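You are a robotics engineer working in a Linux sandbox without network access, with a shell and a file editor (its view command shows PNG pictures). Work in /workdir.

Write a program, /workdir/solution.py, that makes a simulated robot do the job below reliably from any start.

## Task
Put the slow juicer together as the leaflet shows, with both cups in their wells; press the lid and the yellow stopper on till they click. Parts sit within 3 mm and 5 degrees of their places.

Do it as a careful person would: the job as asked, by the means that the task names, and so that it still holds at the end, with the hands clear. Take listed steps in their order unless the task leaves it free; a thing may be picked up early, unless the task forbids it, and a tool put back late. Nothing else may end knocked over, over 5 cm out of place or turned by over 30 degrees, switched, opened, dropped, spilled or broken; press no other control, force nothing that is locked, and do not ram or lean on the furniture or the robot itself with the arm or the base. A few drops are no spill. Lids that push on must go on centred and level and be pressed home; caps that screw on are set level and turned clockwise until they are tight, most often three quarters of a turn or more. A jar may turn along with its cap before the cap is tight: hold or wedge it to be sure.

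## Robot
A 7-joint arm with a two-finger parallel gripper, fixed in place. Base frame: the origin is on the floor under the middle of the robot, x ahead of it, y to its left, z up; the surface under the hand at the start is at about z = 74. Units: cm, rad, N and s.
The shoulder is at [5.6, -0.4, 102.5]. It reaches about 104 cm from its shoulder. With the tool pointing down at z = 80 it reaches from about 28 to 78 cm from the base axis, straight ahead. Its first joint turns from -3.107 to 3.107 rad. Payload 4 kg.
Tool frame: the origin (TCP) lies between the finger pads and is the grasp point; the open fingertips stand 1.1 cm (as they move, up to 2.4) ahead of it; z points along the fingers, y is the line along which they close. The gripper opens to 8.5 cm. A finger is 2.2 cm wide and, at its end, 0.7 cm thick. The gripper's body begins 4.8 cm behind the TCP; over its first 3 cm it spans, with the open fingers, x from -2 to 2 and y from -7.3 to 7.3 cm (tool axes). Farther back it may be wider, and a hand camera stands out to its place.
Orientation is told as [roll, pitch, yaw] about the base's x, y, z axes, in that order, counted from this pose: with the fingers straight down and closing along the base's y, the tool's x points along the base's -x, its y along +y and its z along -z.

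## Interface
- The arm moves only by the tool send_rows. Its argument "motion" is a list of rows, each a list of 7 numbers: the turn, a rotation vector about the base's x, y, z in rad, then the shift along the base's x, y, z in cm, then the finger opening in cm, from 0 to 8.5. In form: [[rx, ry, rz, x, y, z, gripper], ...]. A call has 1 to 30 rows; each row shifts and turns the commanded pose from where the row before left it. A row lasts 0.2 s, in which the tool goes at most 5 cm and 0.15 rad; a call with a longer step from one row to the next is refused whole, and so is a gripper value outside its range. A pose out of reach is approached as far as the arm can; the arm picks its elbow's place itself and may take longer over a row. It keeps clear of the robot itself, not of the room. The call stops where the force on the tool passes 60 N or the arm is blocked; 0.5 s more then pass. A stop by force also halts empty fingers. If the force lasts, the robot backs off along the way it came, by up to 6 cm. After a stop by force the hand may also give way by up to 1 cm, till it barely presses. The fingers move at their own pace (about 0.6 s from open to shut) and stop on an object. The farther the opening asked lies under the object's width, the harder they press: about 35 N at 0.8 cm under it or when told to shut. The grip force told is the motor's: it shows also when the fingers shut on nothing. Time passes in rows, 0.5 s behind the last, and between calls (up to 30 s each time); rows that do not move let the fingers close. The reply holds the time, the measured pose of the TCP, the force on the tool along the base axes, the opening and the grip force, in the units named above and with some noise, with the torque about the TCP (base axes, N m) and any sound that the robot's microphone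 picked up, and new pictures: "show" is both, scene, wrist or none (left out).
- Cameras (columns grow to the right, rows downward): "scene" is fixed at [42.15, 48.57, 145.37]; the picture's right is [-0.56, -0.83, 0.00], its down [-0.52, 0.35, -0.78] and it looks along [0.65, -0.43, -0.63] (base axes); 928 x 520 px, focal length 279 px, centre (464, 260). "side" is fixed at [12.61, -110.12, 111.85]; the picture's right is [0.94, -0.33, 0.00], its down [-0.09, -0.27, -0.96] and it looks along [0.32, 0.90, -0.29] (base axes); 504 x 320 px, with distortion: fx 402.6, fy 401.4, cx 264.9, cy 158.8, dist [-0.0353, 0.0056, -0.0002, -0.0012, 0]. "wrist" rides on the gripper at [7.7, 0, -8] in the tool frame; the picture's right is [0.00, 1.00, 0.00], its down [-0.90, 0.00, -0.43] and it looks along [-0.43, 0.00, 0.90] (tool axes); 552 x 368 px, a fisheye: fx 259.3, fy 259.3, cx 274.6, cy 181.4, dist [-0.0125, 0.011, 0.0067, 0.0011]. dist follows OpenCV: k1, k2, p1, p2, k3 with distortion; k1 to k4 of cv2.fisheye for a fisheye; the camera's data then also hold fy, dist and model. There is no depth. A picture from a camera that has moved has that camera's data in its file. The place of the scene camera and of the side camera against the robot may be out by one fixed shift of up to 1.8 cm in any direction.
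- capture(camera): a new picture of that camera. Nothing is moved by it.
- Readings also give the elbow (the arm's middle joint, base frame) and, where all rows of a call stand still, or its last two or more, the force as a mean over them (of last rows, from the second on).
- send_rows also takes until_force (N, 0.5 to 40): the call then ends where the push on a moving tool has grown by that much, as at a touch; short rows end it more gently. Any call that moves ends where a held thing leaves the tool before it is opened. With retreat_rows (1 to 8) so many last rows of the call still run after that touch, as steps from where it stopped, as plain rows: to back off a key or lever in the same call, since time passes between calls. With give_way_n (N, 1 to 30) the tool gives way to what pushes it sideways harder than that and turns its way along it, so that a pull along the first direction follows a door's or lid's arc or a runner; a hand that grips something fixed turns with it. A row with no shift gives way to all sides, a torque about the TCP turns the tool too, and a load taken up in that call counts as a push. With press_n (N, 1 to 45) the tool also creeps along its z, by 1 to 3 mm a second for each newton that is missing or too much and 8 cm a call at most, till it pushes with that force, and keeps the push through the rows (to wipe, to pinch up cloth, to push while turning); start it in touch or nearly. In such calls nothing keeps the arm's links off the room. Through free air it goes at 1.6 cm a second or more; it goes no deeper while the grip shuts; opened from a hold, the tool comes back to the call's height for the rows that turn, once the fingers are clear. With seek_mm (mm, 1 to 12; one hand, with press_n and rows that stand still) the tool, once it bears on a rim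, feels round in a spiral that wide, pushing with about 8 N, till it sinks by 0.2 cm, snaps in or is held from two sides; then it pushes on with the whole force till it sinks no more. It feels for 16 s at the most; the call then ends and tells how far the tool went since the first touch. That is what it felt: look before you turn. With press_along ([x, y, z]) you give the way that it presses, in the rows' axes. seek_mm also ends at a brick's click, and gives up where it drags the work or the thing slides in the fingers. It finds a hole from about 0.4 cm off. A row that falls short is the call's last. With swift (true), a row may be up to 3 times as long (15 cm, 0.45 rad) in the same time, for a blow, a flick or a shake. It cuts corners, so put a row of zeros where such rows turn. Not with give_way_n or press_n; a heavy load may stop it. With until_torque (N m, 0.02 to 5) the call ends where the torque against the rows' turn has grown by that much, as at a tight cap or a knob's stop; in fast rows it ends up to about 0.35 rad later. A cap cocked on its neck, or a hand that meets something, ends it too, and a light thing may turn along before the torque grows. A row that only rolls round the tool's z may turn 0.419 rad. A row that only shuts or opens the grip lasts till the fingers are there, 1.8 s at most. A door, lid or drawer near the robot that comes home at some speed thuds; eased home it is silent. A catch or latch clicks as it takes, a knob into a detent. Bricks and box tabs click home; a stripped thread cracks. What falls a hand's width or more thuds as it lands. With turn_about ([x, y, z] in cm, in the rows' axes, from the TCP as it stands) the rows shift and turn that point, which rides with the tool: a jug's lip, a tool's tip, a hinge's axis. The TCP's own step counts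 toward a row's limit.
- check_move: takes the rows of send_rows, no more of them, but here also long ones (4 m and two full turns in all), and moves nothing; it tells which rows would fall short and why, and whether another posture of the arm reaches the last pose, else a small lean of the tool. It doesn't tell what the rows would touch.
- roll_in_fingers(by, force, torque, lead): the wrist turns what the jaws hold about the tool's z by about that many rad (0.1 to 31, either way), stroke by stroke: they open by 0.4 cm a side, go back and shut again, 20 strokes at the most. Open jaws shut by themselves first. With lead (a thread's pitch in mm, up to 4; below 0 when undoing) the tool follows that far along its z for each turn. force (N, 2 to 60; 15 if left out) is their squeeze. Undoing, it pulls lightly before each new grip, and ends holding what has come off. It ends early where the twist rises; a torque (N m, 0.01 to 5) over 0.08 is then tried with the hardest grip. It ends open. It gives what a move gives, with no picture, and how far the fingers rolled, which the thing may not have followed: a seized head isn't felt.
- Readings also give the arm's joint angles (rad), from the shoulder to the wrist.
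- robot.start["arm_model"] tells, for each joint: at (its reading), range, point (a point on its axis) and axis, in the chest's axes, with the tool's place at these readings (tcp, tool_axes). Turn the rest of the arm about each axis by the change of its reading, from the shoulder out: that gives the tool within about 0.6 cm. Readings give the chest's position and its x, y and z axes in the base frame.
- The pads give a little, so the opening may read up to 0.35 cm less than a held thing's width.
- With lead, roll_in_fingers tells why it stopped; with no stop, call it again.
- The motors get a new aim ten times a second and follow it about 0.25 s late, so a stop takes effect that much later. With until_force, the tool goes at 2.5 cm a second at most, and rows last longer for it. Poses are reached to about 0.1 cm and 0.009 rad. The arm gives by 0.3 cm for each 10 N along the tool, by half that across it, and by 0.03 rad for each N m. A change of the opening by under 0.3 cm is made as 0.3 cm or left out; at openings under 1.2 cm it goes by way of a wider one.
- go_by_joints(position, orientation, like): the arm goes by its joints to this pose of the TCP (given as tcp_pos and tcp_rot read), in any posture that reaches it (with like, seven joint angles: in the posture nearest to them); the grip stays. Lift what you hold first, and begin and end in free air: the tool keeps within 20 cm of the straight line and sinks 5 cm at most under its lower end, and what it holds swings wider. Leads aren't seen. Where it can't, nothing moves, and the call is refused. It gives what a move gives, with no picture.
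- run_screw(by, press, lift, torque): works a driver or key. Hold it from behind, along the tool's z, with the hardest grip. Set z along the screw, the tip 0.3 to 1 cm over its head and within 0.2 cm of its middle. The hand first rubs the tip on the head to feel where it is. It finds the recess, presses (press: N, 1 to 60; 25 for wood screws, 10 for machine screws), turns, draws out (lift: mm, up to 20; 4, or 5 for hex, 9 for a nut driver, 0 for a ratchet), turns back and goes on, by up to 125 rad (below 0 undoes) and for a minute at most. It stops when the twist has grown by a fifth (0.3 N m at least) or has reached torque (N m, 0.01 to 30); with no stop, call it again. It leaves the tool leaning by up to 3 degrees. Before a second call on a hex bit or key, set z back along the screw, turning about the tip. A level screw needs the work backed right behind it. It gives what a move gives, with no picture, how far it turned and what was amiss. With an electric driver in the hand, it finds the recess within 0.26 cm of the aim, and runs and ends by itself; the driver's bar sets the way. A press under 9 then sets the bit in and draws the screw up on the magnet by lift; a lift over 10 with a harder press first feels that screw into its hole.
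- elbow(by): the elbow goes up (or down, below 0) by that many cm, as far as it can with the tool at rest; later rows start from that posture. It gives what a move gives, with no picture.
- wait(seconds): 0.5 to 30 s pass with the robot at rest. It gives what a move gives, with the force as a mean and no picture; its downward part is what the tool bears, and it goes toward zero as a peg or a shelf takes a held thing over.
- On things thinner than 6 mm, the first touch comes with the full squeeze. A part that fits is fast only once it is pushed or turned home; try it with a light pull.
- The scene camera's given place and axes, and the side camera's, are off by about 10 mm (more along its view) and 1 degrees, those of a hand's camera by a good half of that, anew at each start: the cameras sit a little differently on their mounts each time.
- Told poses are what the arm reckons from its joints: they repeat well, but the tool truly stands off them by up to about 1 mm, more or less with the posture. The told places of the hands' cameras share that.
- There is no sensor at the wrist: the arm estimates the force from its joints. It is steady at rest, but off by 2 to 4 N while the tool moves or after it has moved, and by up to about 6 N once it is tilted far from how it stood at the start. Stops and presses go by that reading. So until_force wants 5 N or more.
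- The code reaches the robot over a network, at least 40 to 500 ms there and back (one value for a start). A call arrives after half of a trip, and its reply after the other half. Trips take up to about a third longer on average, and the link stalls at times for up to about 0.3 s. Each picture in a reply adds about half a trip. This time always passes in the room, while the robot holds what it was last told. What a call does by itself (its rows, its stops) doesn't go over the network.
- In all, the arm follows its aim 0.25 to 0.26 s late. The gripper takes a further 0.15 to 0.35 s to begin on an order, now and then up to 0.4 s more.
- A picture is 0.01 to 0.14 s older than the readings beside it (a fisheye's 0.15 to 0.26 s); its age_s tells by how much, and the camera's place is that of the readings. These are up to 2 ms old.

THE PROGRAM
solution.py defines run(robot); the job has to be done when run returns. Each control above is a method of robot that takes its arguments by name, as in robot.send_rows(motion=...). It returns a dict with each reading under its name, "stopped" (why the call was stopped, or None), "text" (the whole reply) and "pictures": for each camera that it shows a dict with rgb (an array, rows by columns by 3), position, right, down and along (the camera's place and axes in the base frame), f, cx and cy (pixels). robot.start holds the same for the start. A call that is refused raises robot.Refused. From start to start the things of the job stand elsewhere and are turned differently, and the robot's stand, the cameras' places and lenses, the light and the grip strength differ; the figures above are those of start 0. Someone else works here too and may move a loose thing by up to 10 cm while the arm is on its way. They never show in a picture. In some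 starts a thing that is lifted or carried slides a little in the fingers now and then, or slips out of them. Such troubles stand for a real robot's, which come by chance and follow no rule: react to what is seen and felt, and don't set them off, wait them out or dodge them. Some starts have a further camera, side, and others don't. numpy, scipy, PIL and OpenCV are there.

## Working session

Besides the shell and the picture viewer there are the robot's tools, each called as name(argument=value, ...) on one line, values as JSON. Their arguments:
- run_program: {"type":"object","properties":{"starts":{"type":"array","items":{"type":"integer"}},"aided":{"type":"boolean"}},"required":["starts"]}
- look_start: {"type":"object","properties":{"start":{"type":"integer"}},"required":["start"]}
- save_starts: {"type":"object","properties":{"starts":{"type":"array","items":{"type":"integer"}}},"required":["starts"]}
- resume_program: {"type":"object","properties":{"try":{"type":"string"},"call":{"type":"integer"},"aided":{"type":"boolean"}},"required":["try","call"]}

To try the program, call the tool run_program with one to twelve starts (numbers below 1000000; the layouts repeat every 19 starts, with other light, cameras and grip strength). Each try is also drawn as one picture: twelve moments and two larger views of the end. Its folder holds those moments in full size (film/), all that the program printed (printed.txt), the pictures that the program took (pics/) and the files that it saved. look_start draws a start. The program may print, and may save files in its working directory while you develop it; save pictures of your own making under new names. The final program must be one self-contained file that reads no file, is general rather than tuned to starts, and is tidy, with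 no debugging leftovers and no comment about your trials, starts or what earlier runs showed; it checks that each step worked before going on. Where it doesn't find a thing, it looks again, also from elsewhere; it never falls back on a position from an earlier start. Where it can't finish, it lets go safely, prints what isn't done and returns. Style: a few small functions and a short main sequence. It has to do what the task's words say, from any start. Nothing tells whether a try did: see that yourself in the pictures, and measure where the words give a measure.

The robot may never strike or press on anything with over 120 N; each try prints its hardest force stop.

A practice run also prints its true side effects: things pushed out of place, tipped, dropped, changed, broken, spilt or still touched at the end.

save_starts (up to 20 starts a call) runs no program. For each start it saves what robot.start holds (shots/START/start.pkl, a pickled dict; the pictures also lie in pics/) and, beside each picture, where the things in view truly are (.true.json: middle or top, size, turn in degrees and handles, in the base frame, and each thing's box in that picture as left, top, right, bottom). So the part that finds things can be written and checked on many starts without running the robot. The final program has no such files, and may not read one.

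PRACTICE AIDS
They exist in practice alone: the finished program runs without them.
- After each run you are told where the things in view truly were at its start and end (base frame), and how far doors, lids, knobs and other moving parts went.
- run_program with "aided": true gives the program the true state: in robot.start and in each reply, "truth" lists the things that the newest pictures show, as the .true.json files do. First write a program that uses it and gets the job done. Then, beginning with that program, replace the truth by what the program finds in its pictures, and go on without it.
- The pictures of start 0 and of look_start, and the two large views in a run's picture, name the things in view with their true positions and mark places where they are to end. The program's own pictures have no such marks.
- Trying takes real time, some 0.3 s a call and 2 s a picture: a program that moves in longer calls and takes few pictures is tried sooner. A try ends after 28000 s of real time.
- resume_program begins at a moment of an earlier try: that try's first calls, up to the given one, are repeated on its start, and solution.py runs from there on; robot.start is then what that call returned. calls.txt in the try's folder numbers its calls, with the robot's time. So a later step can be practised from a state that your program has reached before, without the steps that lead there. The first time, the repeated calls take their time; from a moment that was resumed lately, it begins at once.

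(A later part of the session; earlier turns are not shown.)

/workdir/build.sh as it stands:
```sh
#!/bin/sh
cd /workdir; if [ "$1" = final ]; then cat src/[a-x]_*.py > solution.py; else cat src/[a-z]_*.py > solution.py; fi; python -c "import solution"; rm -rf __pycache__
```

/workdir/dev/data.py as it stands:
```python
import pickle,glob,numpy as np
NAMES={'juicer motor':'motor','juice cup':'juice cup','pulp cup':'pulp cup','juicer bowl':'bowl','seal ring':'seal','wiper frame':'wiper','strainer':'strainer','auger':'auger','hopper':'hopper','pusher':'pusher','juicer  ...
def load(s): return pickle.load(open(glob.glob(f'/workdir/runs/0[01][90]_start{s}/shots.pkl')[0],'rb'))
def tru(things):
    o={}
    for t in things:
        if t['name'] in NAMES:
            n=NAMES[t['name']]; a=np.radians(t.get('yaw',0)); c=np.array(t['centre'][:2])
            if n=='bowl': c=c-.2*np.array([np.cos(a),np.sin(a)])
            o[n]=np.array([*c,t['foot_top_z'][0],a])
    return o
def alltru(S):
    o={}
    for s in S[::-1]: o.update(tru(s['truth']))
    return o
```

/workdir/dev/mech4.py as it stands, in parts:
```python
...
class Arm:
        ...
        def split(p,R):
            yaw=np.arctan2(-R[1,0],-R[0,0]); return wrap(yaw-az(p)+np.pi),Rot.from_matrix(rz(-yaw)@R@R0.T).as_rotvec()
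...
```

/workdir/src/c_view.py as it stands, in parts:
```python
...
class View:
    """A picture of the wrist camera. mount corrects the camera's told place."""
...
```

```bash
cd /workdir && cat src/e_job.py; cat src/z_dev.py
```

```text
# ---------------------------------------------------------------- the job

SURVEY = [frame((SHOULDER[0], 0, 0), (0, 0, angle)) @ frame((52, 0, 122), (0, 0, np.pi)) @ frame(turn=(0, 0.32, 0))
          @ DOWN @ frame((-7.7, 0, 8)) for angle in np.radians((-50, -20, 10, 40, 70))]
CLOSE_UPS = (30, 0, 0.15), (27, 1.7, 0), (21, 0.8, 0.4), (27, -0.8, -0.15), (27, -1.7, 0.55)
LEEWAYS = 1, 1, 1.2, 1.4, 1.6, 1.6, 1.6


class Job:
    def __init__(self, robot):
        self.things = {}              # where each part is thought to be
        self.built = alone('motor')   # the parts that are in, with their places in the motor's frame
        self.homes = {}               # where each part was first taken from
        self.doubted = []             # sightings that a closer look did not bear out
        self.arm = Arm(robot, self.things)

    def loose(self):
        return [name for name in PARTS if name not in self.built]

    def others(self, *names):
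        return {name: pose for name, pose in self.things.items() if name not in names}

    def put_motor(self, pose):
        self.things.update({name: pose @ place for name, place in self.built.items()})

    def get_bearings(self):
        """Finds the motor, calibrates the camera on it and then finds the other parts."""
        arm = self.arm
        arm.swing_to(SURVEY[0])
        views = arm.look_from(SURVEY)
        motor = find(views, ['motor'], {}).get('motor')
        if motor is None:
            raise Trouble('the motor was not found')
        self.put_motor(motor)
        close = arm.look_from([viewpoint(motor[:3, 3] + (0, 0, 6), *way) for way in CLOSE_UPS])
        motor = calibrate(views + close, motor)
        if any(fitness([view], self.built, motor, {}) < SURE for view in close):
            arm.mount[:] = np.eye(4)
            arm.travel(SURVEY[2])
            raise Trouble('the motor is not where it was')
        self.put_motor(motor)
        self.things.update(find(views, self.loose(), self.things))

    def update(self, views, centre):
        """Fits the loose parts near centre anew, and looks around for those that have been moved."""
        for name, pose in self.others(*self.built).items():
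            rest = self.others(name)
            if norm((pose - centre)[:2, 3]) < 20 and len(views[-1].edges(alone(name), pose, rest)) > 0.3 * len(PARTS[name].shape.fixed_edges):
                fitted, sure = locate(views, name, best_turn(views, name, pose, rest), rest, 0.4)
                self.things[name] = fitted
                if sure < SURE:
                    self.doubted.append((name, self.things.pop(name)))
                    self.things.update(find(views, [name], rest, pose[:2, 3], 13))

    def sight(self, name):
        """Looks at a part from close by, until it stands where it was thought to; gives the grasp for it."""
        for _ in range(4):
            if name not in self.things:
                missing = [other for other in self.loose() if other not in self.things]
                self.things.update(find(self.arm.look_from(SURVEY), missing, self.things, doubted=self.doubted))
            if name not in self.things:
                break
            thought = self.things[name]
            self.update(self.arm.look_at(choose_grasp(name, self.things)), thought)
            if name in self.things and norm((self.things[name] - thought)[:3, 3]) < 1.5:
                return choose_grasp(name, self.things)
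        raise Trouble(f'the {name} was not found')

    def pick(self, name, leeway):
        arm = self.arm
        arm.opening = PARTS[name].opening
        grasp = self.sight(name)
        arm.travel(arm.standoff(grasp))
        arrived = any(arm.go(grasp, step=0.5, until_force=8) or norm((arm.pose - grasp)[:3, 3]) < 0.3 for _ in range(2))
        sure = fit([arm.look()], alone(name), self.things[name], self.others(name), (0.15, 0.15, 0.15, 0, 0, 0.02))[1]
        if not arrived or sure < 0.15 / leeway:
            arm.go(backed(arm.pose, 3), step=1.5)
            raise Trouble(f'the {name} is not between the fingers')
        arm.grip(0)
        self.homes.setdefault(name, self.things[name])
        arm.held = {name: inv(arm.pose) @ self.things.pop(name)}
        self.check_hold(name)
        arm.go(eased(raised(arm.pose, 3)), step=1.5)
        self.check_hold(name)

    def check_hold(self, name):
        """If the fingers have lost the part, opens them and expects it below."""
        arm, part = self.arm, PARTS[name]
        if not (0.65 if part.soft else 1) * part.width - 0.3 < arm.width < part.width + 0.5:
            self.things[name] = arm.pose @ arm.held.pop(name)
            arm.grip(min(max(part.opening, arm.width + 1), 8.5))
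            raise Trouble(f'the {name} is not in the fingers')

    def track_juicer(self, views, things):
        """Fits the juicer's pose anew; looks around for it if it is no longer there."""
        motor = self.things['motor']
        firm = {name: place for name, place in self.built.items() if name not in FLOATING}
        pose, sure = fit(views, firm, motor, {**self.others(*firm), **things}, (0.15, 0.15, 0.05, 0, 0, 0.01))
        if sure < SURE:
            views = self.arm.look_from([viewpoint(motor[:3, 3] + (0, 0, 8), 34, swivel, 0.1) for swivel in (-0.8, 0.8)])
            pose, sure = find_juicer(views, self.built, motor)
        if sure < SURE:
            raise Trouble('the juicer was not found')
        self.put_motor(pose)

    def take_aim(self, name, place):
        """Sees how the part sits in the fingers and where the juicer stands; gives the tool pose that seats it."""
        arm = self.arm
        self.check_hold(name)
        view = arm.look()
        arm.held[name] = in_hand(view, name, arm.held[name], arm.width)
        self.track_juicer([view], {name: view.tool @ arm.held[name]})
        return self.things['motor'] @ place @ inv(arm.held[name])

    def place_for(self, name):
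        """The part's place in the motor's frame, between the drawn one and that on the part which guides it."""
        guide = PARTS[name].onto
        return frame(0.6 * (self.built[guide] - seat(guide))[:3, 3]) @ seat(name)

    def line_up(self, name):
        """Brings the part just over its seat; gives its place in the juicer and the tool pose that seats it."""
        arm, part = self.arm, PARTS[name]
        for _ in range(4):
            place = choose_turn(name, self.place_for(name), arm.held[name], self.things)
            arm.travel(arm.above(self.things['motor'] @ place @ inv(arm.held[name])))
            goal = self.take_aim(name, place)
            if norm((goal - arm.pose)[:2, 3]) < 1.5 and norm(rotvec(goal @ inv(arm.pose))) < 0.2:
                arm.go(eased(raised(goal, arm.pose[2, 3] - goal[2, 3])), raised(goal, part.hover), step=2)
                goal = self.take_aim(name, place)
                if norm((goal - arm.pose)[:2, 3]) < 0.7:
                    arm.settle(raised(goal, part.hover))
                    return place, goal
        raise Trouble(f'the {name} could not be lined up')

    def put(self, name):
        """Puts the held part into its seat and lets go of it; gives its place in the juicer."""
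        arm, part = self.arm, PARTS[name]
        place, goal = self.line_up(name)
        arm.clicked = False
        if name == 'strainer':
            arm.stir(raised(goal, 1))
        if arm.lower(goal, 0.45 if part.clicks else 0.25) > 1.3:
            arm.go(raised(goal, part.hover), step=1)
            raise Trouble(f'the {name} did not go in')
        self.check_hold(name)
        if part.clicks:
            arm.press()
        arm.grip(part.opening)
        self.things[name] = self.things['motor'] @ place
        arm.held = {}
        arm.go(backed(arm.pose, 3), step=1.5)
        return place

    def press_on(self, name):
        """Presses on a part's top with the fingertips."""
        arm, part = self.arm, PARTS[name]
        arm.opening = part.width - 1.3
        top = frame(carry(self.things[name], np.array([[0, 0, part.shape.height]]))[0])
        tool = backed(top @ spin(azimuth(top) + np.pi) @ DOWN, finger_lead(arm.opening))
        arm.travel(arm.above(tool))
        arm.settle(raised(tool, 1.5))
        arm.go(tool, step=0.3, until_force=8)
        arm.press()
        arm.go(raised(tool, 2), step=1)

    def measure(self, name, place):
        """Looks at a part that has been put in; gives how far its middle is off its place, and its tilt."""
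        views = self.arm.look_at(self.arm.pose @ frame((0, 0, 3)))
        self.track_juicer(views, {name: self.things[name]})
        place, rest = self.things['motor'] @ place, self.others(name)
        near, wide = (fit(views, alone(name), place, rest, np.multiply(scale, (0.2, 0.2, 0.3, 0.04, 0.04, 0.04)))
                      for scale in (1, 3))
        self.things[name], sure = wide if wide[1] > near[1] + 0.05 else near
        if sure < SURE:
            raise Trouble(f'the {name} is not in its seat')
        offset, middle = inv(place) @ self.things[name], np.array([[0, 0, PARTS[name].shape.height / 2]])
        return (carry(offset, middle) - middle)[0], norm(rotvec(offset)[:2])

    def install(self, name, leeway):
        """Takes a part, puts it in and checks that it sits level, centred and all the way down."""
        arm, part = self.arm, PARTS[name]
        if arm.held:
            self.check_hold(name)
        else:
            self.pick(name, leeway)
        place = self.put(name)
        shift, tilt = self.measure(name, place)
        if part.clicks:
            if not arm.clicked and norm(shift[:2]) < 0.4 and tilt < 0.2:
                self.press_on(name)
            if not arm.clicked:
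                raise Trouble(f'the {name} did not click')
        elif max(norm(shift[:2]) / part.play, shift[2] / 0.33, tilt / 0.06) > leeway:
            raise Trouble(f'the {name} does not sit right')
        self.built[name] = place @ frame((*shift[:2], 0))
        self.put_motor(self.things['motor'])

    def inspect(self):
        """Looks round the finished juicer for every part that shows from outside."""
        centre = self.things['motor'][:3, 3] + (0, 0, 12)
        views = self.arm.look_from([viewpoint(centre, 36, swivel, -0.1) for swivel in (-1.5, 0, 1.5)])
        self.track_juicer(views, {})
        for name in ('pulp cup', 'juice cup', 'stopper', 'lid', 'hopper', 'pusher'):
            pose, rest = self.things[name], self.others(name)
            shown = sum(len(view.edges(alone(name), pose, rest)) for view in views) > 30
            if shown and fit(views, alone(name), pose, rest, (0.15, 0.15, 0.15, 0, 0, 0))[1] < SURE / 2:
                del self.built[name]

    def withdraw(self):
        """Sets down what the hand still holds where it was taken from, and goes clear of everything."""
        arm = self.arm
        for name, held in arm.held.items():
            self.check_hold(name)
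            tool = self.homes[name] @ inv(held)
            arm.travel(arm.above(tool))
            arm.go(raised(tool, -0.3), step=0.5, until_force=8)
            arm.grip(PARTS[name].opening)
            arm.held = {}
            arm.go(backed(arm.pose, 3), step=1.5)
        arm.travel(SURVEY[2])


def attempt(step, ways):
    """Does a step with each of these sets of arguments, until it works; tells whether it did."""
    for arguments in ways:
        try:
            step(*arguments)
            return True
        except Trouble as trouble:
            print(f'Trouble: {trouble}.')
    return False


def run(robot):
    job = Job(robot)
    if attempt(job.get_bearings, [()] * 4):
        if all(attempt(job.install, [(name, leeway) for leeway in LEEWAYS]) for name in job.loose()):
            attempt(job.inspect, [()] * 2)
    attempt(job.withdraw, [()] * 3)
    print(f'Not in place: {", ".join(job.loose())}.' if job.loose() else 'The juicer is put together.')


# ---- development logging
import pickle, time, traceback
LOG, TRUTH = [], {}
_N = {'juicer motor':'motor','juice cup':'juice cup','pulp cup':'pulp cup','juicer bowl':'bowl','seal ring':'seal','wiper frame':'wiper','strainer':'strainer','auger':'auger','hopper':'hopper','pusher':'pusher','juicer lid':'lid','spout stopper':'stopper'}
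def say(*a):
    t = ' '.join(np.array2string(np.asarray(x), precision=2, suppress_small=True, max_line_width=300) if isinstance(x, np.ndarray) or isinstance(x, list) and not any(isinstance(y, str) for y in x) else '%.2f' % x if isinstance(x, float) else str(x) for x in a)
    LOG.append(dict(say=t)); open('log.txt', 'a').write(t + '\n')
class Spy:
    def __init__(s, robot): s.robot, s.n, s.t, s.job = robot, 0, 0, None
    def __getattr__(s, k):
        f = getattr(s.robot, k)
        if k in ('start', 'Refused'): return f
        def call(**kw):
            o = f(**kw); s.n += 1; s.t = o.get('t', s.t); a = s.job.arm
            e = dict(n=s.n, call=k, kw=kw, o={x: y for x, y in o.items() if x != 'pictures'})
            if k == 'capture':
                p = dict(o['pictures'][kw['camera']]); p['rgb'] = cv2.imencode('.png', p['rgb'])[1]
                e.update(pic=p, T=a.pose, w=a.width, mount=a.mount.copy(), things=dict(s.job.things), built=dict(s.job.built), held=dict(a.held))
                for t in o.get('truth') or ():
                    if t['name'] in _N: TRUTH[_N[t['name']]] = (s.n, t)
            else:
                extra = [l[:90] for l in o['text'].split('\n') if not l.startswith(('t:', 'tcp', 'contact', 'wrist_t', 'gripper', 'joint', 'elbow', 'chest', 'mean force'))]
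                if extra or len(kw) > 1: say('   #%d %.0fs' % (s.n, s.t), k, {x: y for x, y in kw.items() if x != 'motion'} if k == 'send_rows' else '', o['tcp_pos'], 'F', o['contact_force'], 'w', o['gripper_width'], *extra)
            LOG.append(e)
            if k == 'send_rows' and o['stopped'] and len(kw) == 1:
                s.robot.wait(seconds=2); s.capture(camera='wrist'); s.capture(camera='scene'); say('   TRUTH', *[(n, TRUTH[n][1]) .__repr__() for n in a.held if n in TRUTH])
            return o
        return call
def off(name, pose):
    if name not in TRUTH: return ''
    n, t = TRUTH[name]; c = carry(pose, np.array([[.2 * (name == 'bowl'), 0, PARTS[name].shape.height / 2]]))[0]
    return 'err %s tilt %.0f/%s%s' % (np.round(c - t['centre'], 2), np.degrees(np.arccos(min(1, pose[2, 2]))), t['tilt'], '' if n == SPY.n else ' (old)')
def hook(owner, key, after):
    f = getattr(owner, key) if not isinstance(owner, dict) else owner[key]
    def g(*a, **k):
        r = f(*a, **k); after(r, *a, **k); return r
    setattr(owner, key, g) if not isinstance(owner, dict) else owner.update({key: g})
_fit = fit
def fit(views, group, *a):
    r = _fit(views, group, *a)
    if 'motor' in group and SPY.job.things.keys() - {'motor'}: say('      motor fit', r[1], len(views[-1].edges(group, r[0], a[1])))
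    elif a[2][:3] == (0.15, 0.15, 0.15) if isinstance(a[2], tuple) else 0: say('      sure', *group, r[1])
    return r
    
def print(*a): say('PRINT', *a)
def brief(T): return np.r_[T[:3, 3], rotvec(T)]
hook(Job, 'get_bearings', lambda r, j: say('bearings', brief(j.arm.mount), 'missing', [n for n in PARTS if n not in j.things] or '', off('motor', j.things['motor'])))
hook(Job, 'sight', lambda r, j, n: say('== #%d sight' % SPY.n, n, off(n, j.things[n]), 'posture', np.array(posture(r))))
hook(Job, 'pick', lambda r, j, n, l: say('picked w', j.arm.width))
hook(globals(), 'find', lambda r, v, names, *a, **k: say('find', names[:3], *a[1:], '->', len(r), *[off(n, p) for n, p in list(r.items())[:1]]))
hook(globals(), 'in_hand', lambda r, v, n, h, w: say('  #%d in hand w' % SPY.n, w, brief(r @ inv(h)), off(n, v.tool @ r)))
hook(Job, 'take_aim', lambda r, j, n, p: say('      motor', off('motor', j.things['motor']), 'goal', r[:3, 3]))
hook(Job, 'measure', lambda r, j, n, p: say('  #%d seat' % SPY.n, r[0], np.array([r[1], 0, 0]), off(n, j.things[n]), 'true', off(n, frame(TRUTH['motor'][1]['centre'][:2] + [74]) @ spin(rotvec(j.things['motor'])[2]) @ seat(n)) if 'motor' in TRUTH else ''))
def peek(r, a, *k):
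    if TRUTH and a.held: SPY.capture(camera='wrist'); say('      lowered, left', r, *[off(n, a.pose @ p) for n, p in a.held.items()])
hook(Arm, 'lower', peek)
_run, _init = run, Job.__init__
def init(j, robot): SPY.job = j; _init(j, robot)
Job.__init__ = init
def run(robot):
    global SPY
    SPY = Spy(robot); t0 = time.time()
    try: _run(SPY)
    except Exception: say(traceback.format_exc()); __import__('builtins').print('CRASH')
    say('end calls', SPY.n, 't', SPY.t, 'real', time.time() - t0, 'cpu', time.process_time())
    pickle.dump(LOG, open('log.pkl', 'wb'))
```

```bash
cd /workdir && ./build.sh final && wc solution.py && ls dev pics | head -120 && ls runs | tail -15 && ls runs/016_start64
```

```text
  988  6128 49124 solution.py
dev:
brief.sh
cal1.py
cal4.npy
calls.py
core.py
data.py
dry.py
ed.py
fit2.py
geo.py
inhand.py
joints.py
lib0.py
lib1.py
mech4.py
mounts.pkl
part.sh
parts.py
prof.py
rect1.py
ringfit.py
show.sh
stats.py
vis.py

pics:
015_start53
015_start54
015_start55
016_start56
016_start57
016_start58
016_start59
016_start60
016_start61
016_start62
016_start63
016_start64
016_start65
016_start66
016_start67
calls.txt
film
film.png
log.pkl
log.txt
pics
printed.txt
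solution.py
```

View /workdir/start0/pics/000_scene.png

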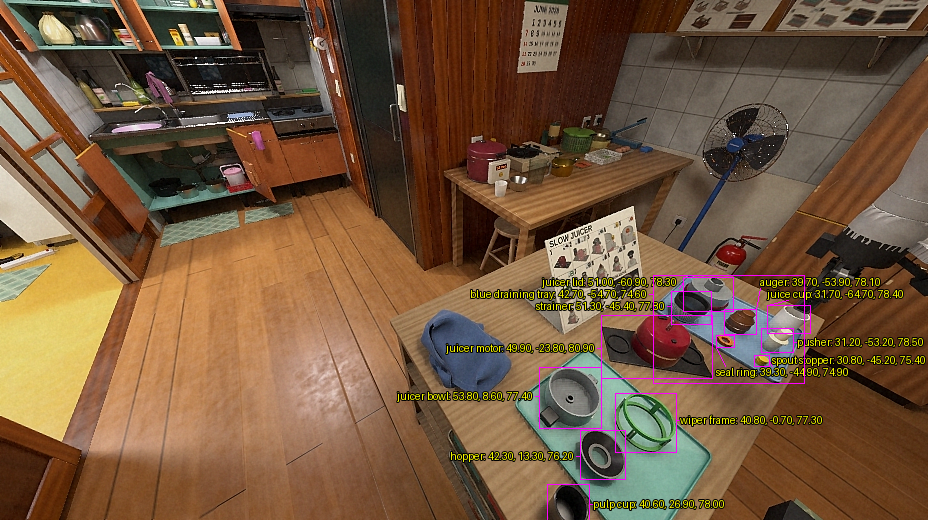

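run_program(starts=[68,69,70,71,72,73,74,75,76,77])

```text
start 68: the program ran to its end; ended at 648 s after 312 calls; force stops 0; side effects: none; picture: runs/017_start68/film.png
truly, at the start (base frame, cm): juicer motor middle [46.8, -17.0, 80.9], turned -17.0 degrees; juice cup middle [32.5, -53.2, 78.4], turned -93.0 degrees; pulp cup middle [32.9, 25.2, 78.4], turned -86.0 degrees; juicer bowl middle [53.8, 19.3, 77.4], turned -86.0 degrees; seal ring middle [41.9, -34.1, 74.9], turned -93.0 degrees; wiper frame middle [41.4, 9.2, 77.3], turned -86.0 degrees; strainer middle [54.2, -37.7, 77.8], turned -93.0 degrees; auger middle [41.4, -43.1, 78.1], turned -93.0 degrees; hopper middle [42.0, 23.3, 76.2], turned -86.0 degrees; pusher middle [33.0, -41.7, 78.5], turned -93.0 degrees; juicer lid middle [52.1, -51.1, 78.3], turned -93.0 degrees; spout stopper middle [33.4, -33.7, 75.4], turned -93.0 degrees; blue draining tray middle [44.4, -44.2, 74.6], turned -93.0 degrees
truly, at the end (base frame, cm): juicer motor middle [47.3, -11.8, 80.9], turned -18.0 degrees; juice cup middle [56.4, -14.8, 78.8], turned -51.0 degrees; pulp cup middle [38.0, -8.9, 78.8], turned -119.0 degrees; juicer bowl middle [47.5, -11.9, 87.0], turned -18.0 degrees; seal ring middle [47.3, -11.8, 85.8], turned -101.0 degrees; wiper frame middle [47.3, -11.8, 88.2], turned -111.0 degrees; strainer middle [47.2, -11.8, 88.7], turned -68.0 degrees; auger middle [47.3, -11.8, 89.0], turned -59.0 degrees; hopper middle [47.3, -11.9, 97.3], turned 170.0 degrees; pusher middle [47.3, -11.8, 97.0], turned -51.0 degrees; juicer lid middle [47.3, -11.8, 93.0], turned -66.0 degrees; spout stopper middle [54.8, -14.2, 87.6], turned -138.0 degrees; teal draining tray middle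 [45.0, 16.4, 74.6], turned -86.0 degrees
Trouble: the motor is not where it was.
The juicer is put together.

start 69: the program ran to its end; ended at 633 s after 289 calls; force stops 0; side effects: none; picture: runs/017_start69/film.png
truly, at the start (base frame, cm): juicer motor middle [53.5, 37.7, 80.9], turned 22.0 degrees; juice cup middle [74.9, -7.3, 78.4], turned -46.0 degrees; pulp cup middle [15.9, 52.4, 78.4], turned -45.0 degrees; juicer bowl middle [35.5, 61.8, 77.4], turned -45.0 degrees; seal ring middle [67.5, 12.6, 74.9], turned -46.0 degrees; wiper frame middle [30.4, 43.7, 77.3], turned -81.0 degrees; strainer middle [80.8, 20.9, 77.8], turned -127.0 degrees; auger middle [73.7, 6.1, 78.1], turned -46.0 degrees; hopper middle [24.0, 57.0, 76.2], turned -45.0 degrees; pusher middle [66.9, 0.9, 78.5], turned -46.0 degrees; juicer lid middle [86.8, 8.4, 78.3], turned -46.0 degrees; spout stopper middle [61.4, 6.7, 75.4], turned -46.0 degrees
truly, at the end (base frame, cm): juicer motor middle [53.5, 37.7, 80.9], turned 22.0 degrees; juice cup middle [62.5, 41.3, 78.8], turned -1.0 degrees; pulp cup middle [44.5, 34.1, 78.8], turned -76.0 degrees; juicer bowl middle [53.7, 37.8, 87.0], turned 22.0 degrees; seal ring middle [53.5, 37.8, 85.8], turned -43.0 degrees; wiper frame middle [53.5, 37.8, 88.2], turned -67.0 degrees; strainer middle [53.4, 37.8, 88.7], turned -113.0 degrees; auger middle [53.5, 37.7, 89.0], turned -13.0 degrees; hopper middle [53.5, 37.8, 97.3], turned -23.0 degrees; pusher middle [53.5, 37.7, 97.0], turned -17.0 degrees; juicer lid middle [53.5, 37.8, 93.0], turned -17.0 degrees; spout stopper middle [60.8, 40.7, 87.6], turned -40.0 degrees; blue draining tray middle [76.6, 7.5, 74.6], turned -46.0 degrees
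The juicer is put together.

start 70: the program ran to its end; ended at 541 s after 297 calls; force stops 0; side effects: none; picture: runs/017_start70/film.png
truly, at the start (base frame, cm): juicer motor middle [44.5, -22.9, 80.9], turned -147.0 degrees; juice cup middle [36.0, -65.8, 78.4], turned -82.0 degrees; pulp cup middle [30.2, 25.6, 78.0], turned -80.0 degrees; juicer bowl middle [53.8, 8.6, 77.4], turned -90.0 degrees; seal ring middle [41.8, -45.4, 74.9], turned -82.0 degrees; wiper frame middle [40.8, -0.7, 77.3], turned -90.0 degrees; strainer middle [54.6, -46.7, 77.8], turned -82.0 degrees; auger middle [43.0, -54.3, 78.1], turned -82.0 degrees; hopper middle [42.3, 13.3, 76.2], turned -90.0 degrees; pusher middle [34.5, -54.4, 78.5], turned -82.0 degrees; juicer lid middle [54.9, -60.2, 78.3], turned -82.0 degrees; spout stopper middle [33.4, -46.5, 75.4], turned -82.0 degrees; blue draining tray middle [46.1, -54.9, 74.6], turned -82.0 degrees
truly, at the end (base frame, cm): juicer motor middle [44.5, -22.9, 80.9], turned -147.0 degrees; juice cup middle [36.4, -28.1, 78.8], turned -22.0 degrees; pulp cup middle [52.6, -17.6, 78.8], turned -130.0 degrees; juicer bowl middle [44.3, -22.9, 87.0], turned -148.0 degrees; seal ring middle [44.4, -22.8, 85.8], turned -100.0 degrees; wiper frame middle [44.5, -22.7, 88.2], turned -150.0 degrees; strainer middle [44.5, -22.7, 88.7], turned -85.0 degrees; auger middle [44.5, -22.8, 89.0], turned -27.0 degrees; hopper middle [44.4, -22.8, 97.3], turned 161.0 degrees; pusher middle [44.4, -22.8, 97.0], turned -51.0 degrees; juicer lid middle [44.4, -22.8, 93.0], turned -58.0 degrees; spout stopper middle [37.7, -27.0, 87.6], turned -20.0 degrees; teal draining tray middle [44.8, 6.3, 74.6], turned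 -90.0 degrees
The juicer is put together.

start 71: the program ran to its end; ended at 569 s after 318 calls; force stops 0; side effects: none; picture: runs/017_start71/film.png
truly, at the start (base frame, cm): juicer motor middle [58.3, 13.9, 80.9], turned 46.0 degrees; juice cup middle [74.9, -16.6, 78.4], turned -51.0 degrees; pulp cup middle [19.6, 39.7, 78.4], turned -36.0 degrees; juicer bowl middle [37.6, 52.0, 77.4], turned -36.0 degrees; seal ring middle [69.1, 3.9, 74.9], turned -51.0 degrees; wiper frame middle [37.4, 36.0, 77.3], turned -36.0 degrees; strainer middle [80.7, 9.5, 77.8], turned -51.0 degrees; auger middle [74.8, -3.1, 78.1], turned -51.0 degrees; hopper middle [27.0, 45.5, 76.2], turned -36.0 degrees; pusher middle [67.6, -7.7, 78.5], turned -51.0 degrees; juicer lid middle [88.1, -2.0, 78.3], turned -51.0 degrees; spout stopper middle [62.6, -1.5, 75.4], turned -51.0 degrees; teal draining tray middle [34.1, 43.4, 74.6], turned -36.0 degrees
truly, at the end (base frame, cm): juicer motor middle [63.3, 21.3, 80.9], turned 48.0 degrees; juice cup middle [69.7, 28.5, 78.8], turned -11.0 degrees; pulp cup middle [56.8, 14.2, 78.8], turned -86.0 degrees; juicer bowl middle [63.4, 21.3, 87.0], turned 48.0 degrees; seal ring middle [63.3, 21.2, 85.8], turned -108.0 degrees; wiper frame middle [63.2, 21.2, 88.2], turned -45.0 degrees; strainer middle [63.2, 21.2, 88.7], turned -30.0 degrees; auger middle [63.3, 21.2, 89.0], turned -31.0 degrees; hopper middle [63.3, 21.2, 97.3], turned -145.0 degrees; pusher middle [63.2, 21.2, 97.0], turned -24.0 degrees; juicer lid middle [63.3, 21.2, 93.0], turned -31.0 degrees; spout stopper middle [68.6, 27.1, 87.6], turned -5.0 degrees
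Trouble: the motor is not where it was.
The juicer is put together.

start 72: the program ran to its end; ended at 597 s after 287 calls; force stops 0; side effects: none; picture: runs/017_start72/film.png
truly, at the start (base frame, cm): juicer motor middle [53.1, 28.5, 80.9], turned 62.0 degrees; juice cup middle [70.1, -9.3, 78.4], turned -46.0 degrees; pulp cup middle [10.7, 60.1, 78.0], turned -82.0 degrees; juicer bowl middle [31.9, 58.3, 77.4], turned -45.0 degrees; seal ring middle [62.6, 10.6, 74.9], turned -46.0 degrees; wiper frame middle [29.3, 42.5, 77.3], turned -45.0 degrees; strainer middle [71.4, 15.7, 77.8], turned -158.0 degrees; auger middle [68.9, 4.1, 78.1], turned -46.0 degrees; hopper middle [20.5, 53.5, 76.2], turned -45.0 degrees; pusher middle [62.1, -1.1, 78.5], turned -46.0 degrees; juicer lid middle [82.0, 6.4, 78.3], turned -46.0 degrees; spout stopper middle [56.5, 4.6, 75.4], turned -46.0 degrees; teal draining tray middle [27.2, 50.3, 74.6], turned -45.0 degrees
truly, at the end (base frame, cm): juicer motor middle [53.1, 28.5, 80.9], turned 62.0 degrees; juice cup middle [57.5, 37.0, 78.8], turned -7.0 degrees; pulp cup middle [48.5, 19.9, 78.8], turned -141.0 degrees; juicer bowl middle [53.2, 28.6, 87.0], turned 62.0 degrees; seal ring middle [53.1, 28.4, 85.8], turned -42.0 degrees; wiper frame middle [53.1, 28.6, 88.2], turned -114.0 degrees; strainer middle [53.2, 28.6, 88.7], turned -156.0 degrees; auger middle [53.1, 28.5, 89.0], turned 15.0 degrees; hopper middle [53.1, 28.4, 97.3], turned -160.0 degrees; pusher middle [53.1, 28.4, 97.0], turned -14.0 degrees; juicer lid middle [53.1, 28.5, 93.0], turned -20.0 degrees; spout stopper middle [56.8, 35.4, 87.6], turned -66.0 degrees; blue draining tray middle [71.7, 5.5,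 74.6], turned -46.0 degrees
The juicer is put together.

start 73: the program ran to its end; ended at 546 s after 285 calls; force stops 0; side effects: none; picture: runs/017_start73/film.png
truly, at the start (base frame, cm): juicer motor middle [42.5, 29.3, 80.9], turned 52.0 degrees; juice cup middle [67.4, -13.1, 78.4], turned -51.0 degrees; pulp cup middle [8.5, 43.8, 78.4], turned 113.0 degrees; juicer bowl middle [26.9, 54.4, 77.4], turned -48.0 degrees; seal ring middle [61.8, 7.5, 74.9], turned -51.0 degrees; wiper frame middle [22.8, 36.7, 77.3], turned 46.0 degrees; strainer middle [73.5, 12.9, 77.8], turned -51.0 degrees; auger middle [67.5, 0.5, 78.1], turned -51.0 degrees; hopper middle [15.2, 50.3, 76.2], turned -48.0 degrees; pusher middle [60.2, -4.1, 78.5], turned -51.0 degrees; juicer lid middle [80.7, 1.5, 78.3], turned -51.0 degrees; spout stopper middle [55.2, 2.2, 75.4], turned -51.0 degrees
truly, at the end (base frame, cm): juicer motor middle [42.5, 29.3, 80.9], turned 52.0 degrees; juice cup middle [48.4, 37.0, 78.8], turned 9.0 degrees; pulp cup middle [36.5, 21.7, 78.8], turned 46.0 degrees; juicer bowl middle [42.7, 29.5, 87.0], turned 52.0 degrees; seal ring middle [42.5, 29.3, 85.8], turned -38.0 degrees; wiper frame middle [42.6, 29.3, 88.2], turned 55.0 degrees; strainer middle [42.6, 29.3, 88.7], turned -51.0 degrees; auger middle [42.5, 29.3, 89.0], turned -14.0 degrees; hopper middle [42.6, 29.3, 97.3], turned -145.0 degrees; pusher middle [42.6, 29.3, 97.0], turned -6.0 degrees; juicer lid middle [42.5, 29.3, 93.0], turned -14.0 degrees; spout stopper middle [47.4, 35.6, 87.6], turned -73.0 degrees; blue draining tray middle [70.4, 1.5, 74.6], turned -51.0 degrees
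The juicer is put together.

start 74: the program ran to its end; ended at 669 s after 323 calls; force stops 0; side effects: none; picture: runs/017_start74/film.png
truly, at the start (base frame, cm): juicer motor middle [56.6, 29.4, 80.9], turned -92.0 degrees; juice cup middle [73.1, -13.2, 78.4], turned -41.0 degrees; pulp cup middle [15.6, 42.2, 78.4], turned 8.0 degrees; juicer bowl middle [34.8, 54.6, 77.4], turned -45.0 degrees; seal ring middle [64.1, 6.1, 74.9], turned -41.0 degrees; wiper frame middle [32.1, 38.9, 77.3], turned -45.0 degrees; strainer middle [75.1, 14.8, 77.8], turned 133.0 degrees; auger middle [70.9, 0.1, 78.1], turned -41.0 degrees; hopper middle [23.3, 49.9, 76.2], turned -45.0 degrees; pusher middle [64.5, -5.6, 78.5], turned -41.0 degrees; juicer lid middle [83.8, 3.5, 78.3], turned -41.0 degrees; spout stopper middle [58.5, -0.3, 75.4], turned -41.0 degrees; blue draining tray middle [73.6, 1.7, 74.6], turned -41.0 degrees
truly, at the end (base frame, cm): juicer motor middle [56.6, 29.4, 80.9], turned -92.0 degrees; juice cup middle [56.2, 19.7, 78.8], turned 16.0 degrees; pulp cup middle [56.9, 39.1, 78.8], turned -20.0 degrees; juicer bowl middle [56.5, 29.2, 87.0], turned -92.0 degrees; seal ring middle [56.5, 29.5, 85.8], turned 6.0 degrees; wiper frame middle [56.5, 29.6, 88.2], turned -94.0 degrees; strainer middle [56.4, 29.7, 88.7], turned 145.0 degrees; auger middle [56.5, 29.5, 89.0], turned -89.0 degrees; hopper middle [56.5, 29.4, 97.3], turned -24.0 degrees; pusher middle [56.6, 29.4, 97.0], turned -5.0 degrees; juicer lid middle [56.5, 29.4, 93.0], turned -14.0 degrees; spout stopper middle [56.3, 21.5, 87.6], turned 35.0 degrees; blue draining tray middle [73.6, 1.7, 74.6], turned -41.0 degrees
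Trouble: the motor was not found.
Trouble: the motor was not found.
Trouble: the motor was not found.
The juicer is put together.

start 75: the program ran to its end; ended at 574 s after 311 calls; force stops 0; side effects: none; picture: runs/017_start75/film.png
truly, at the start (base frame, cm): juicer motor middle [40.5, 25.4, 80.9], turned 51.0 degrees; juice cup middle [62.4, -8.4, 78.4], turned -51.0 degrees; pulp cup middle [2.8, 51.6, 78.0], turned -152.0 degrees; juicer bowl middle [29.3, 55.8, 77.4], turned -40.0 degrees; seal ring middle [56.6, 12.1, 74.9], turned -51.0 degrees; wiper frame middle [28.2, 39.9, 77.3], turned -40.0 degrees; strainer middle [68.3, 20.7, 77.8], turned 98.0 degrees; auger middle [62.3, 5.1, 78.1], turned -51.0 degrees; hopper middle [18.4, 50.0, 76.2], turned -40.0 degrees; pusher middle [55.1, 0.5, 78.5], turned -51.0 degrees; juicer lid middle [75.6, 6.3, 78.3], turned -51.0 degrees; spout stopper middle [50.0, 6.7, 75.4], turned -51.0 degrees; blue draining tray middle [65.2, 6.3, 74.6], turned -51.0 degrees
truly, at the end (base frame, cm): juicer motor middle [40.5, 25.4, 80.9], turned 51.0 degrees; juice cup middle [46.6, 32.8, 78.8], turned -8.0 degrees; pulp cup middle [34.3, 17.9, 78.8], turned 139.0 degrees; juicer bowl middle [40.6, 25.6, 87.0], turned 51.0 degrees; seal ring middle [40.5, 25.4, 85.8], turned 12.0 degrees; wiper frame middle [40.5, 25.4, 88.2], turned -37.0 degrees; strainer middle [40.5, 25.2, 88.7], turned 120.0 degrees; auger middle [40.4, 25.4, 89.0], turned 115.0 degrees; hopper middle [40.5, 25.4, 97.3], turned -125.0 degrees; pusher middle [40.4, 25.3, 97.0], turned -14.0 degrees; juicer lid middle [40.5, 25.4, 93.0], turned -22.0 degrees; spout stopper middle [45.5, 31.6, 87.6], turned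 -76.0 degrees; blue draining tray middle [65.2, 6.3, 74.6], turned -51.0 degrees
Trouble: the auger does not sit right.
The juicer is put together.

start 76: the program ran to its end; ended at 580 s after 307 calls; force stops 0; side effects: none; picture: runs/017_start76/film.png
truly, at the start (base frame, cm): juicer motor middle [49.9, -23.8, 80.9], turned 45.0 degrees; juice cup middle [31.7, -64.7, 78.4], turned -87.0 degrees; pulp cup middle [40.6, 26.9, 78.0], turned -128.0 degrees; juicer bowl middle [53.8, 8.6, 77.4], turned -90.0 degrees; seal ring middle [39.3, -44.9, 74.9], turned -87.0 degrees; wiper frame middle [40.8, -0.7, 77.3], turned -90.0 degrees; strainer middle [51.3, -45.4, 77.8], turned 69.0 degrees; auger middle [39.7, -53.8, 78.1], turned -87.0 degrees; hopper middle [42.3, 13.3, 76.2], turned -90.0 degrees; pusher middle [31.2, -53.2, 78.5], turned -87.0 degrees; juicer lid middle [51.0, -60.8, 78.3], turned -87.0 degrees; spout stopper middle [30.8, -45.2, 75.4], turned -87.0 degrees; juicer leaflet middle [76.8, -27.8, 87.3], turned -93.0 degrees; blue draining tray middle [42.7, -54.7, 74.6], turned -87.0 degrees
truly, at the end (base frame, cm): juicer motor middle [49.9, -23.8, 80.9], turned 45.0 degrees; juice cup middle [56.6, -16.9, 78.8], turned -8.0 degrees; pulp cup middle [43.0, -30.7, 78.8], turned -157.0 degrees; juicer bowl middle [50.1, -23.7, 87.0], turned 45.0 degrees; seal ring middle [49.9, -23.8, 85.8], turned -86.0 degrees; wiper frame middle [50.0, -23.8, 88.2], turned -134.0 degrees; strainer middle [50.0, -23.9, 88.7], turned 85.0 degrees; auger middle [49.9, -23.8, 89.0], turned -76.0 degrees; hopper middle [49.9, -23.9, 97.3], turned 149.0 degrees; pusher middle [49.9, -23.9, 97.0], turned -52.0 degrees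; juicer lid middle [49.9, -23.9, 93.0], turned -70.0 degrees; spout stopper middle [55.5, -18.3, 87.6], turned 86.0 degrees; teal draining tray middle [44.8, 6.3, 74.6], turned -90.0 degrees
Trouble: the bowl is not in the fingers.
The juicer is put together.

start 77: the program ran to its end; ended at 532 s after 290 calls; force stops 0; side effects: none; picture: runs/017_start77/film.png
truly, at the start (base frame, cm): juicer motor middle [46.7, 34.3, 80.9], turned 63.0 degrees; juice cup middle [66.5, -4.2, 78.4], turned -43.0 degrees; pulp cup middle [0.5, 62.8, 78.0], turned -175.0 degrees; juicer bowl middle [27.1, 61.2, 77.4], turned -41.0 degrees; seal ring middle [58.0, 15.4, 74.9], turned -43.0 degrees; wiper frame middle [24.1, 41.6, 77.3], turned -125.0 degrees; strainer middle [67.0, 24.4, 77.8], turned 75.0 degrees; auger middle [64.6, 9.2, 78.1], turned -43.0 degrees; hopper middle [16.0, 55.6, 76.2], turned -41.0 degrees; pusher middle [58.1, 3.7, 78.5], turned -43.0 degrees; juicer lid middle [77.6, 12.2, 78.3], turned -43.0 degrees; spout stopper middle [52.2, 9.2, 75.4], turned -43.0 degrees; blue draining tray middle [67.4, 10.7, 74.6], turned -43.0 degrees
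truly, at the end (base frame, cm): juicer motor middle [46.7, 34.3, 80.9], turned 63.0 degrees; juice cup middle [51.1, 42.9, 78.8], turned 5.0 degrees; pulp cup middle [42.3, 25.7, 78.8], turned 113.0 degrees; juicer bowl middle [46.9, 34.4, 87.0], turned 63.0 degrees; seal ring middle [46.9, 34.2, 85.8], turned -4.0 degrees; wiper frame middle [46.9, 34.4, 88.2], turned -116.0 degrees; strainer middle [46.9, 34.4, 88.7], turned 91.0 degrees; auger middle [46.8, 34.3, 89.0], turned -3.0 degrees; hopper middle [46.9, 34.2, 97.3], turned -144.0 degrees; pusher middle [46.9, 34.2, 97.0], turned -8.0 degrees; juicer lid middle [46.8, 34.2, 93.0], turned -10.0 degrees; spout stopper middle [50.4, 41.3, 87.6], turned 18.0 degrees; blue draining tray middle [67.4, 10.7, 74.6], turned -43.0 degrees
The juicer is put together.
```

```bash
cd /workdir && ls runs/017_start74/pics | head -50; ls runs/017_start74/pics | wc -l; cat dev/core.py; cat dev/stats.py; cat dev/part.sh dev/brief.sh dev/ed.py; head -40 runs/017_start74/calls.txt | cut -c1-200
```

```text
000_scene.json
000_scene.png
000_side.json
000_side.png
000_wrist.json
000_wrist.png
004_wrist.json
004_wrist.png
007_wrist.json
007_wrist.png
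009_wrist.json
009_wrist.png
013_wrist.json
013_wrist.png
016_wrist.json
016_wrist.png
020_wrist.json
020_wrist.png
023_wrist.json
023_wrist.png
025_wrist.json
025_wrist.png
029_wrist.json
029_wrist.png
033_wrist.json
033_wrist.png
037_wrist.json
037_wrist.png
040_wrist.json
040_wrist.png
042_wrist.json
042_wrist.png
046_wrist.json
046_wrist.png
049_wrist.json
049_wrist.png
053_wrist.json
053_wrist.png
056_wrist.json
056_wrist.png
058_wrist.json
058_wrist.png
062_wrist.json
062_wrist.png
065_wrist.json
065_wrist.png
068_wrist.json
068_wrist.png
070_wrist.json
070_wrist.png
216
import glob,sys
sys.path.insert(0,'/workdir/dev')
exec(''.join(open(f).read() for f in sorted(glob.glob('/workdir/src/[a-x]_*.py'))))
from data import *; from vis import montage,label
def P(t): return frame(t[:3],(0,0,t[3]))
def mk(S,mount): return [View(s['pic'],s['T'] if 'T' in s else np.vstack([np.c_[s['R'],s['p']],[0,0,0,1]]),s.get('w',8.5),mount,{}) for s in S]
def overlay(v,items,things,k=3,crop=None,size=None,mask=False):
    im=cv2.resize(np.uint8(np.clip(v.picture['rgb']/255.,0,1)**.6*255),None,fx=k,fy=k,interpolation=cv2.INTER_CUBIC); allp=[]
    if mask: im[cv2.resize(v.free.astype(np.uint8),None,fx=k,fy=k,interpolation=0)==0,2]=160
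    for n,T in items.items():
        e=v.edges(alone(n),T,things); u=v.pixels(T,e[:,:3]); allp+=list(u)
        for q in u: cv2.circle(im,(int((q.real+.5)*k*4-2),int((q.imag+.5)*k*4-2)),4,(0,255,255),-1,cv2.LINE_AA,2)
    if crop:
        if not allp: return np.zeros((size,size,3),np.uint8)
        u=np.array(allp); c=np.array([u.real.min()+u.real.max(),u.imag.min()+u.imag.max()])/2; h=max(np.ptp(u.real),np.ptp(u.imag))/2*crop+6
        im=cv2.resize(cv2.getRectSubPix(im,(int(2*h*k),)*2,tuple(c*k)),(size,size),interpolation=cv2.INTER_AREA)
    return im
def mount4():
    c=np.load('/workdir/dev/cal4.npy'); return frame(c[3:6],-c[:3])
def runlog(d):
    L=pickle.load(open(glob.glob('/workdir/runs/'+d+'/log.pkl')[0],'rb')); return {e['n']:e for e in L if 'n' in e}
def view(e):
    p=dict(e['pic']); p['rgb']=cv2.imdecode(p['rgb'],1); return View(p,e['T'],e['w'],e['mount'].copy(),e['held'])
def true_things(e): return {NAMES[t['name']]:t for t in e['o'].get('truth') or () if t['name'] in NAMES}
np.set_printoptions(precision=2,suppress=True,linewidth=200)
import re,glob,sys,numpy as np
np.set_printoptions(precision=2,suppress=True,linewidth=220)
S={}
num=lambda t:np.array(re.findall(r'-?\d+\.?\d*',t),float)
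for f in sorted(sum([glob.glob('/workdir/runs/%s_*/log.txt'%r) for r in sys.argv[1:]],[])):
    for l in open(f):
        m=re.match(r'== #\d+ sight (.*?) err (\[.*?\])',l)
        if m: n=m[1]; d=S.setdefault(n,{}); e=num(m[2]); (d.setdefault('sight',[]).append(e) if abs(e).max()<1 else 0); seek=0
        if 'press_n' in l: d.setdefault('seek',[]).append(1)
        m=re.search(r'lowered, left (\S+) err (\[.*?\])',l)
        if m: d.setdefault('left',[]).append(float(m[1])); d.setdefault('hand',[]).append(num(m[2]))
        m=re.search(r'seat (\[.*?\]) (\[.*?\]) err (\[.*?\]).*true err (\[.*?\])',l)
        if m: d.setdefault('seat',[]).append(np.r_[np.hypot(*num(m[1])[:2]),num(m[1])[2],np.hypot(*num(m[2])[:2]),np.hypot(*num(m[4])[:2])])
for n,d in S.items():
    s=np.array(d['seat'])
    print('%-9s seeks %d sight z %.2f hand z %.2f xy %.2f'%(n,len(d.get('seek',[])),np.mean(d['sight'],0)[2],np.mean(d['hand'],0)[2],np.hypot(*np.array(d['hand']).T[:2]).mean()),'left',np.percentile(d['left'],[0,50,90,100]),'seat xy',np.percentile(s[:,0],[50,100]),'z',np.percentile(s[:,1],[0,50,100]),'tilt %.2f'%s[:,2].max(),'true xy',np.percentile(s[:,3],[50,100]))
#!/bin/sh
# part.sh run part
awk -v p="$2" '/^== /{on=index($0,"sight " p)>0} on' runs/$1/log.txt | sed "s/stopped in row/stop/; s/the force on the tool changed by as much as was asked.*//; s/send_rows//; s/{'press_n.*-1]}/SEEK/; s/the tool went since the first touch://; s/'until_force'/uf/; s/ posture.*//; s/it sank and.*//" | grep -v "motor fit" | cut -c1-170
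#!/bin/sh
for d in runs/$1_*; do echo "## $d $(tail -1 $d/log.txt | cut -c1-60) seeks $(grep -c press_n $d/log.txt)"; grep "PRINT\|Error\|TRUTH\|missing \[\|left the" $d/log.txt | cut -c1-200; done
def sub(p,*pairs):
    s=open(p).read()
    for a,b in pairs:
        assert a in s,a
        s=s.replace(a,b)
    open(p,'w').write(s)
def between(p,a,b,new):
    s=open(p).read(); i=s.index(a); j=s.index(b,i) if b else len(s); open(p,'w').write(s[:i]+new+s[j:])
1 8.9 s go_by_joints
2 10.6 s send_rows
3 10.9 s capture
4 14.3 s send_rows
5 14.6 s capture
6 17.9 s send_rows
7 18.2 s capture
8 21.6 s send_rows
9 24.1 s elbow
10 24.4 s capture
11 27.8 s send_rows
12 28.1 s capture
13 37.1 s go_by_joints
14 38.7 s send_rows
15 39.0 s capture
16 42.4 s send_rows
17 42.6 s capture
18 46.0 s send_rows
19 46.4 s capture
20 49.7 s send_rows
21 50.8 s elbow
22 51.1 s capture
23 54.5 s send_rows
24 56.1 s elbow
25 56.4 s capture
26 64.2 s go_by_joints
27 65.9 s send_rows
28 66.2 s capture
29 69.6 s send_rows
30 69.9 s capture
31 73.2 s send_rows
32 73.5 s capture
33 76.9 s send_rows
34 79.3 s elbow
35 79.6 s capture
36 83.0 s send_rows
37 83.4 s capture
38 92.4 s go_by_joints
39 94.1 s send_rows
40 94.4 s capture
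```

View /workdir/runs/017_start74/film.png

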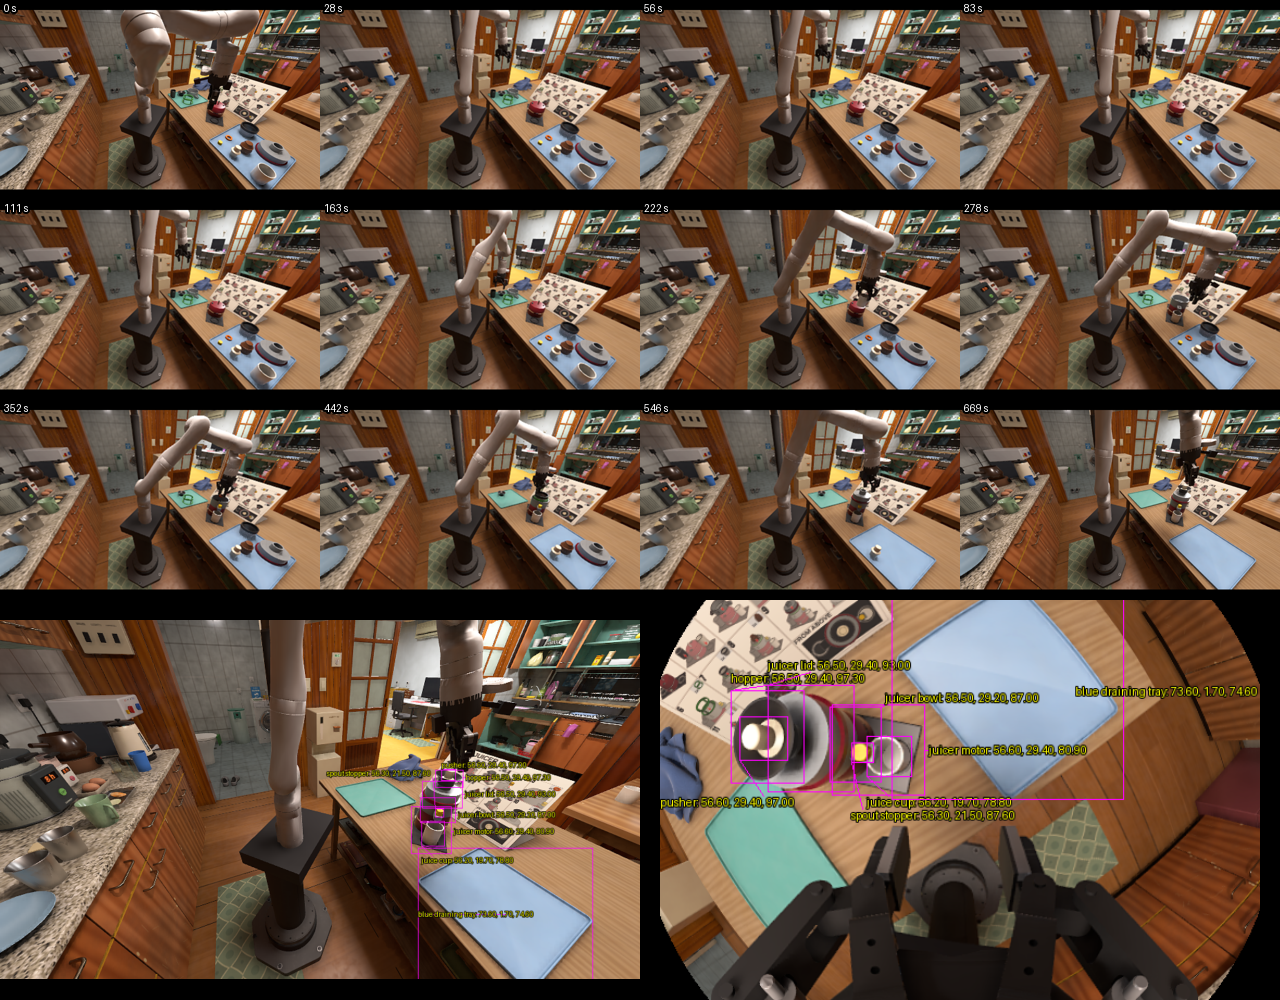

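```bash
cd /workdir && cat runs/017_start74/pics/004_wrist.json; ls runs/017_start74/pics/*wrist.png | head -30 | xargs -n1 basename | tr '\n' ' '; cat dev/data.py | head -40
cat >> dev/core.py <<'EOF'
import json
CAM=np.eye(4); CAM[:3]=np.transpose([[0,1,0],[-np.cos(.4451),0,-np.sin(.4451)],[-np.sin(.4451),0,np.cos(.4451)],[7.7,0,-8]])
def picviews(d,mount=None,w=8.5):
    mount=np.eye(4) if mount is None else mount; V={}
    for f in sorted(glob.glob('/workdir/runs/%s/pics/*_wrist.json'%d)):
        n=int(f.split('/')[-1][:3]); V[n]=f
    def get(n,w=w):
        p=json.load(open(V[n])); p['rgb']=cv2.imread(V[n][:-4]+'png')[...,::-1].copy()
        T=np.eye(4); T[:3]=np.transpose([p[k] for k in ('right','down','along','position')])
        return View(p,T@inv(CAM),w,mount,{})
    return list(V),get
EOF
```

```text
{"position": [39.28, -39.78, 121.7], "right": [-0.7691, -0.6392, -0.0046], "down": [-0.635, 0.7633, 0.1187], "along": [-0.0723, 0.0942, -0.9929], "f": 259.3, "cx": 274.6, "cy": 181.4, "fy": 259.3, "dist": [-0.0125, 0.011, 0.0067, 0.0011], "model": "fisheye", "age_s": 0.237}000_wrist.png 004_wrist.png 007_wrist.png 009_wrist.png 013_wrist.png 016_wrist.png 020_wrist.png 023_wrist.png 025_wrist.png 029_wrist.png 033_wrist.png 037_wrist.png 040_wrist.png 042_wrist.png 046_wrist.png 049_wrist.png 053_wrist.png 056_wrist.png 058_wrist.png 062_wrist.png 065_wrist.png 068_wrist.png 070_wrist.png 073_wrist.png 075_wrist.png 079_wrist.png 083_wrist.png 085_wrist.png 089_wrist.png 093_wrist.png import pickle,glob,numpy as np
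NAMES={'juicer motor':'motor','juice cup':'juice cup','pulp cup':'pulp cup','juicer bowl':'bowl','seal ring':'seal','wiper frame':'wiper','strainer':'strainer','auger':'auger','hopper':'hopper','pusher':'pusher','juicer lid':'lid','spout stopper':'stopper'}
def load(s): return pickle.load(open(glob.glob(f'/workdir/runs/0[01][90]_start{s}/shots.pkl')[0],'rb'))
def tru(things):
    o={}
    for t in things:
        if t['name'] in NAMES:
            n=NAMES[t['name']]; a=np.radians(t.get('yaw',0)); c=np.array(t['centre'][:2])
            if n=='bowl': c=c-.2*np.array([np.cos(a),np.sin(a)])
            o[n]=np.array([*c,t['foot_top_z'][0],a])
    return o
def alltru(S):
    o={}
    for s in S[::-1]: o.update(tru(s['truth']))
    return o
```

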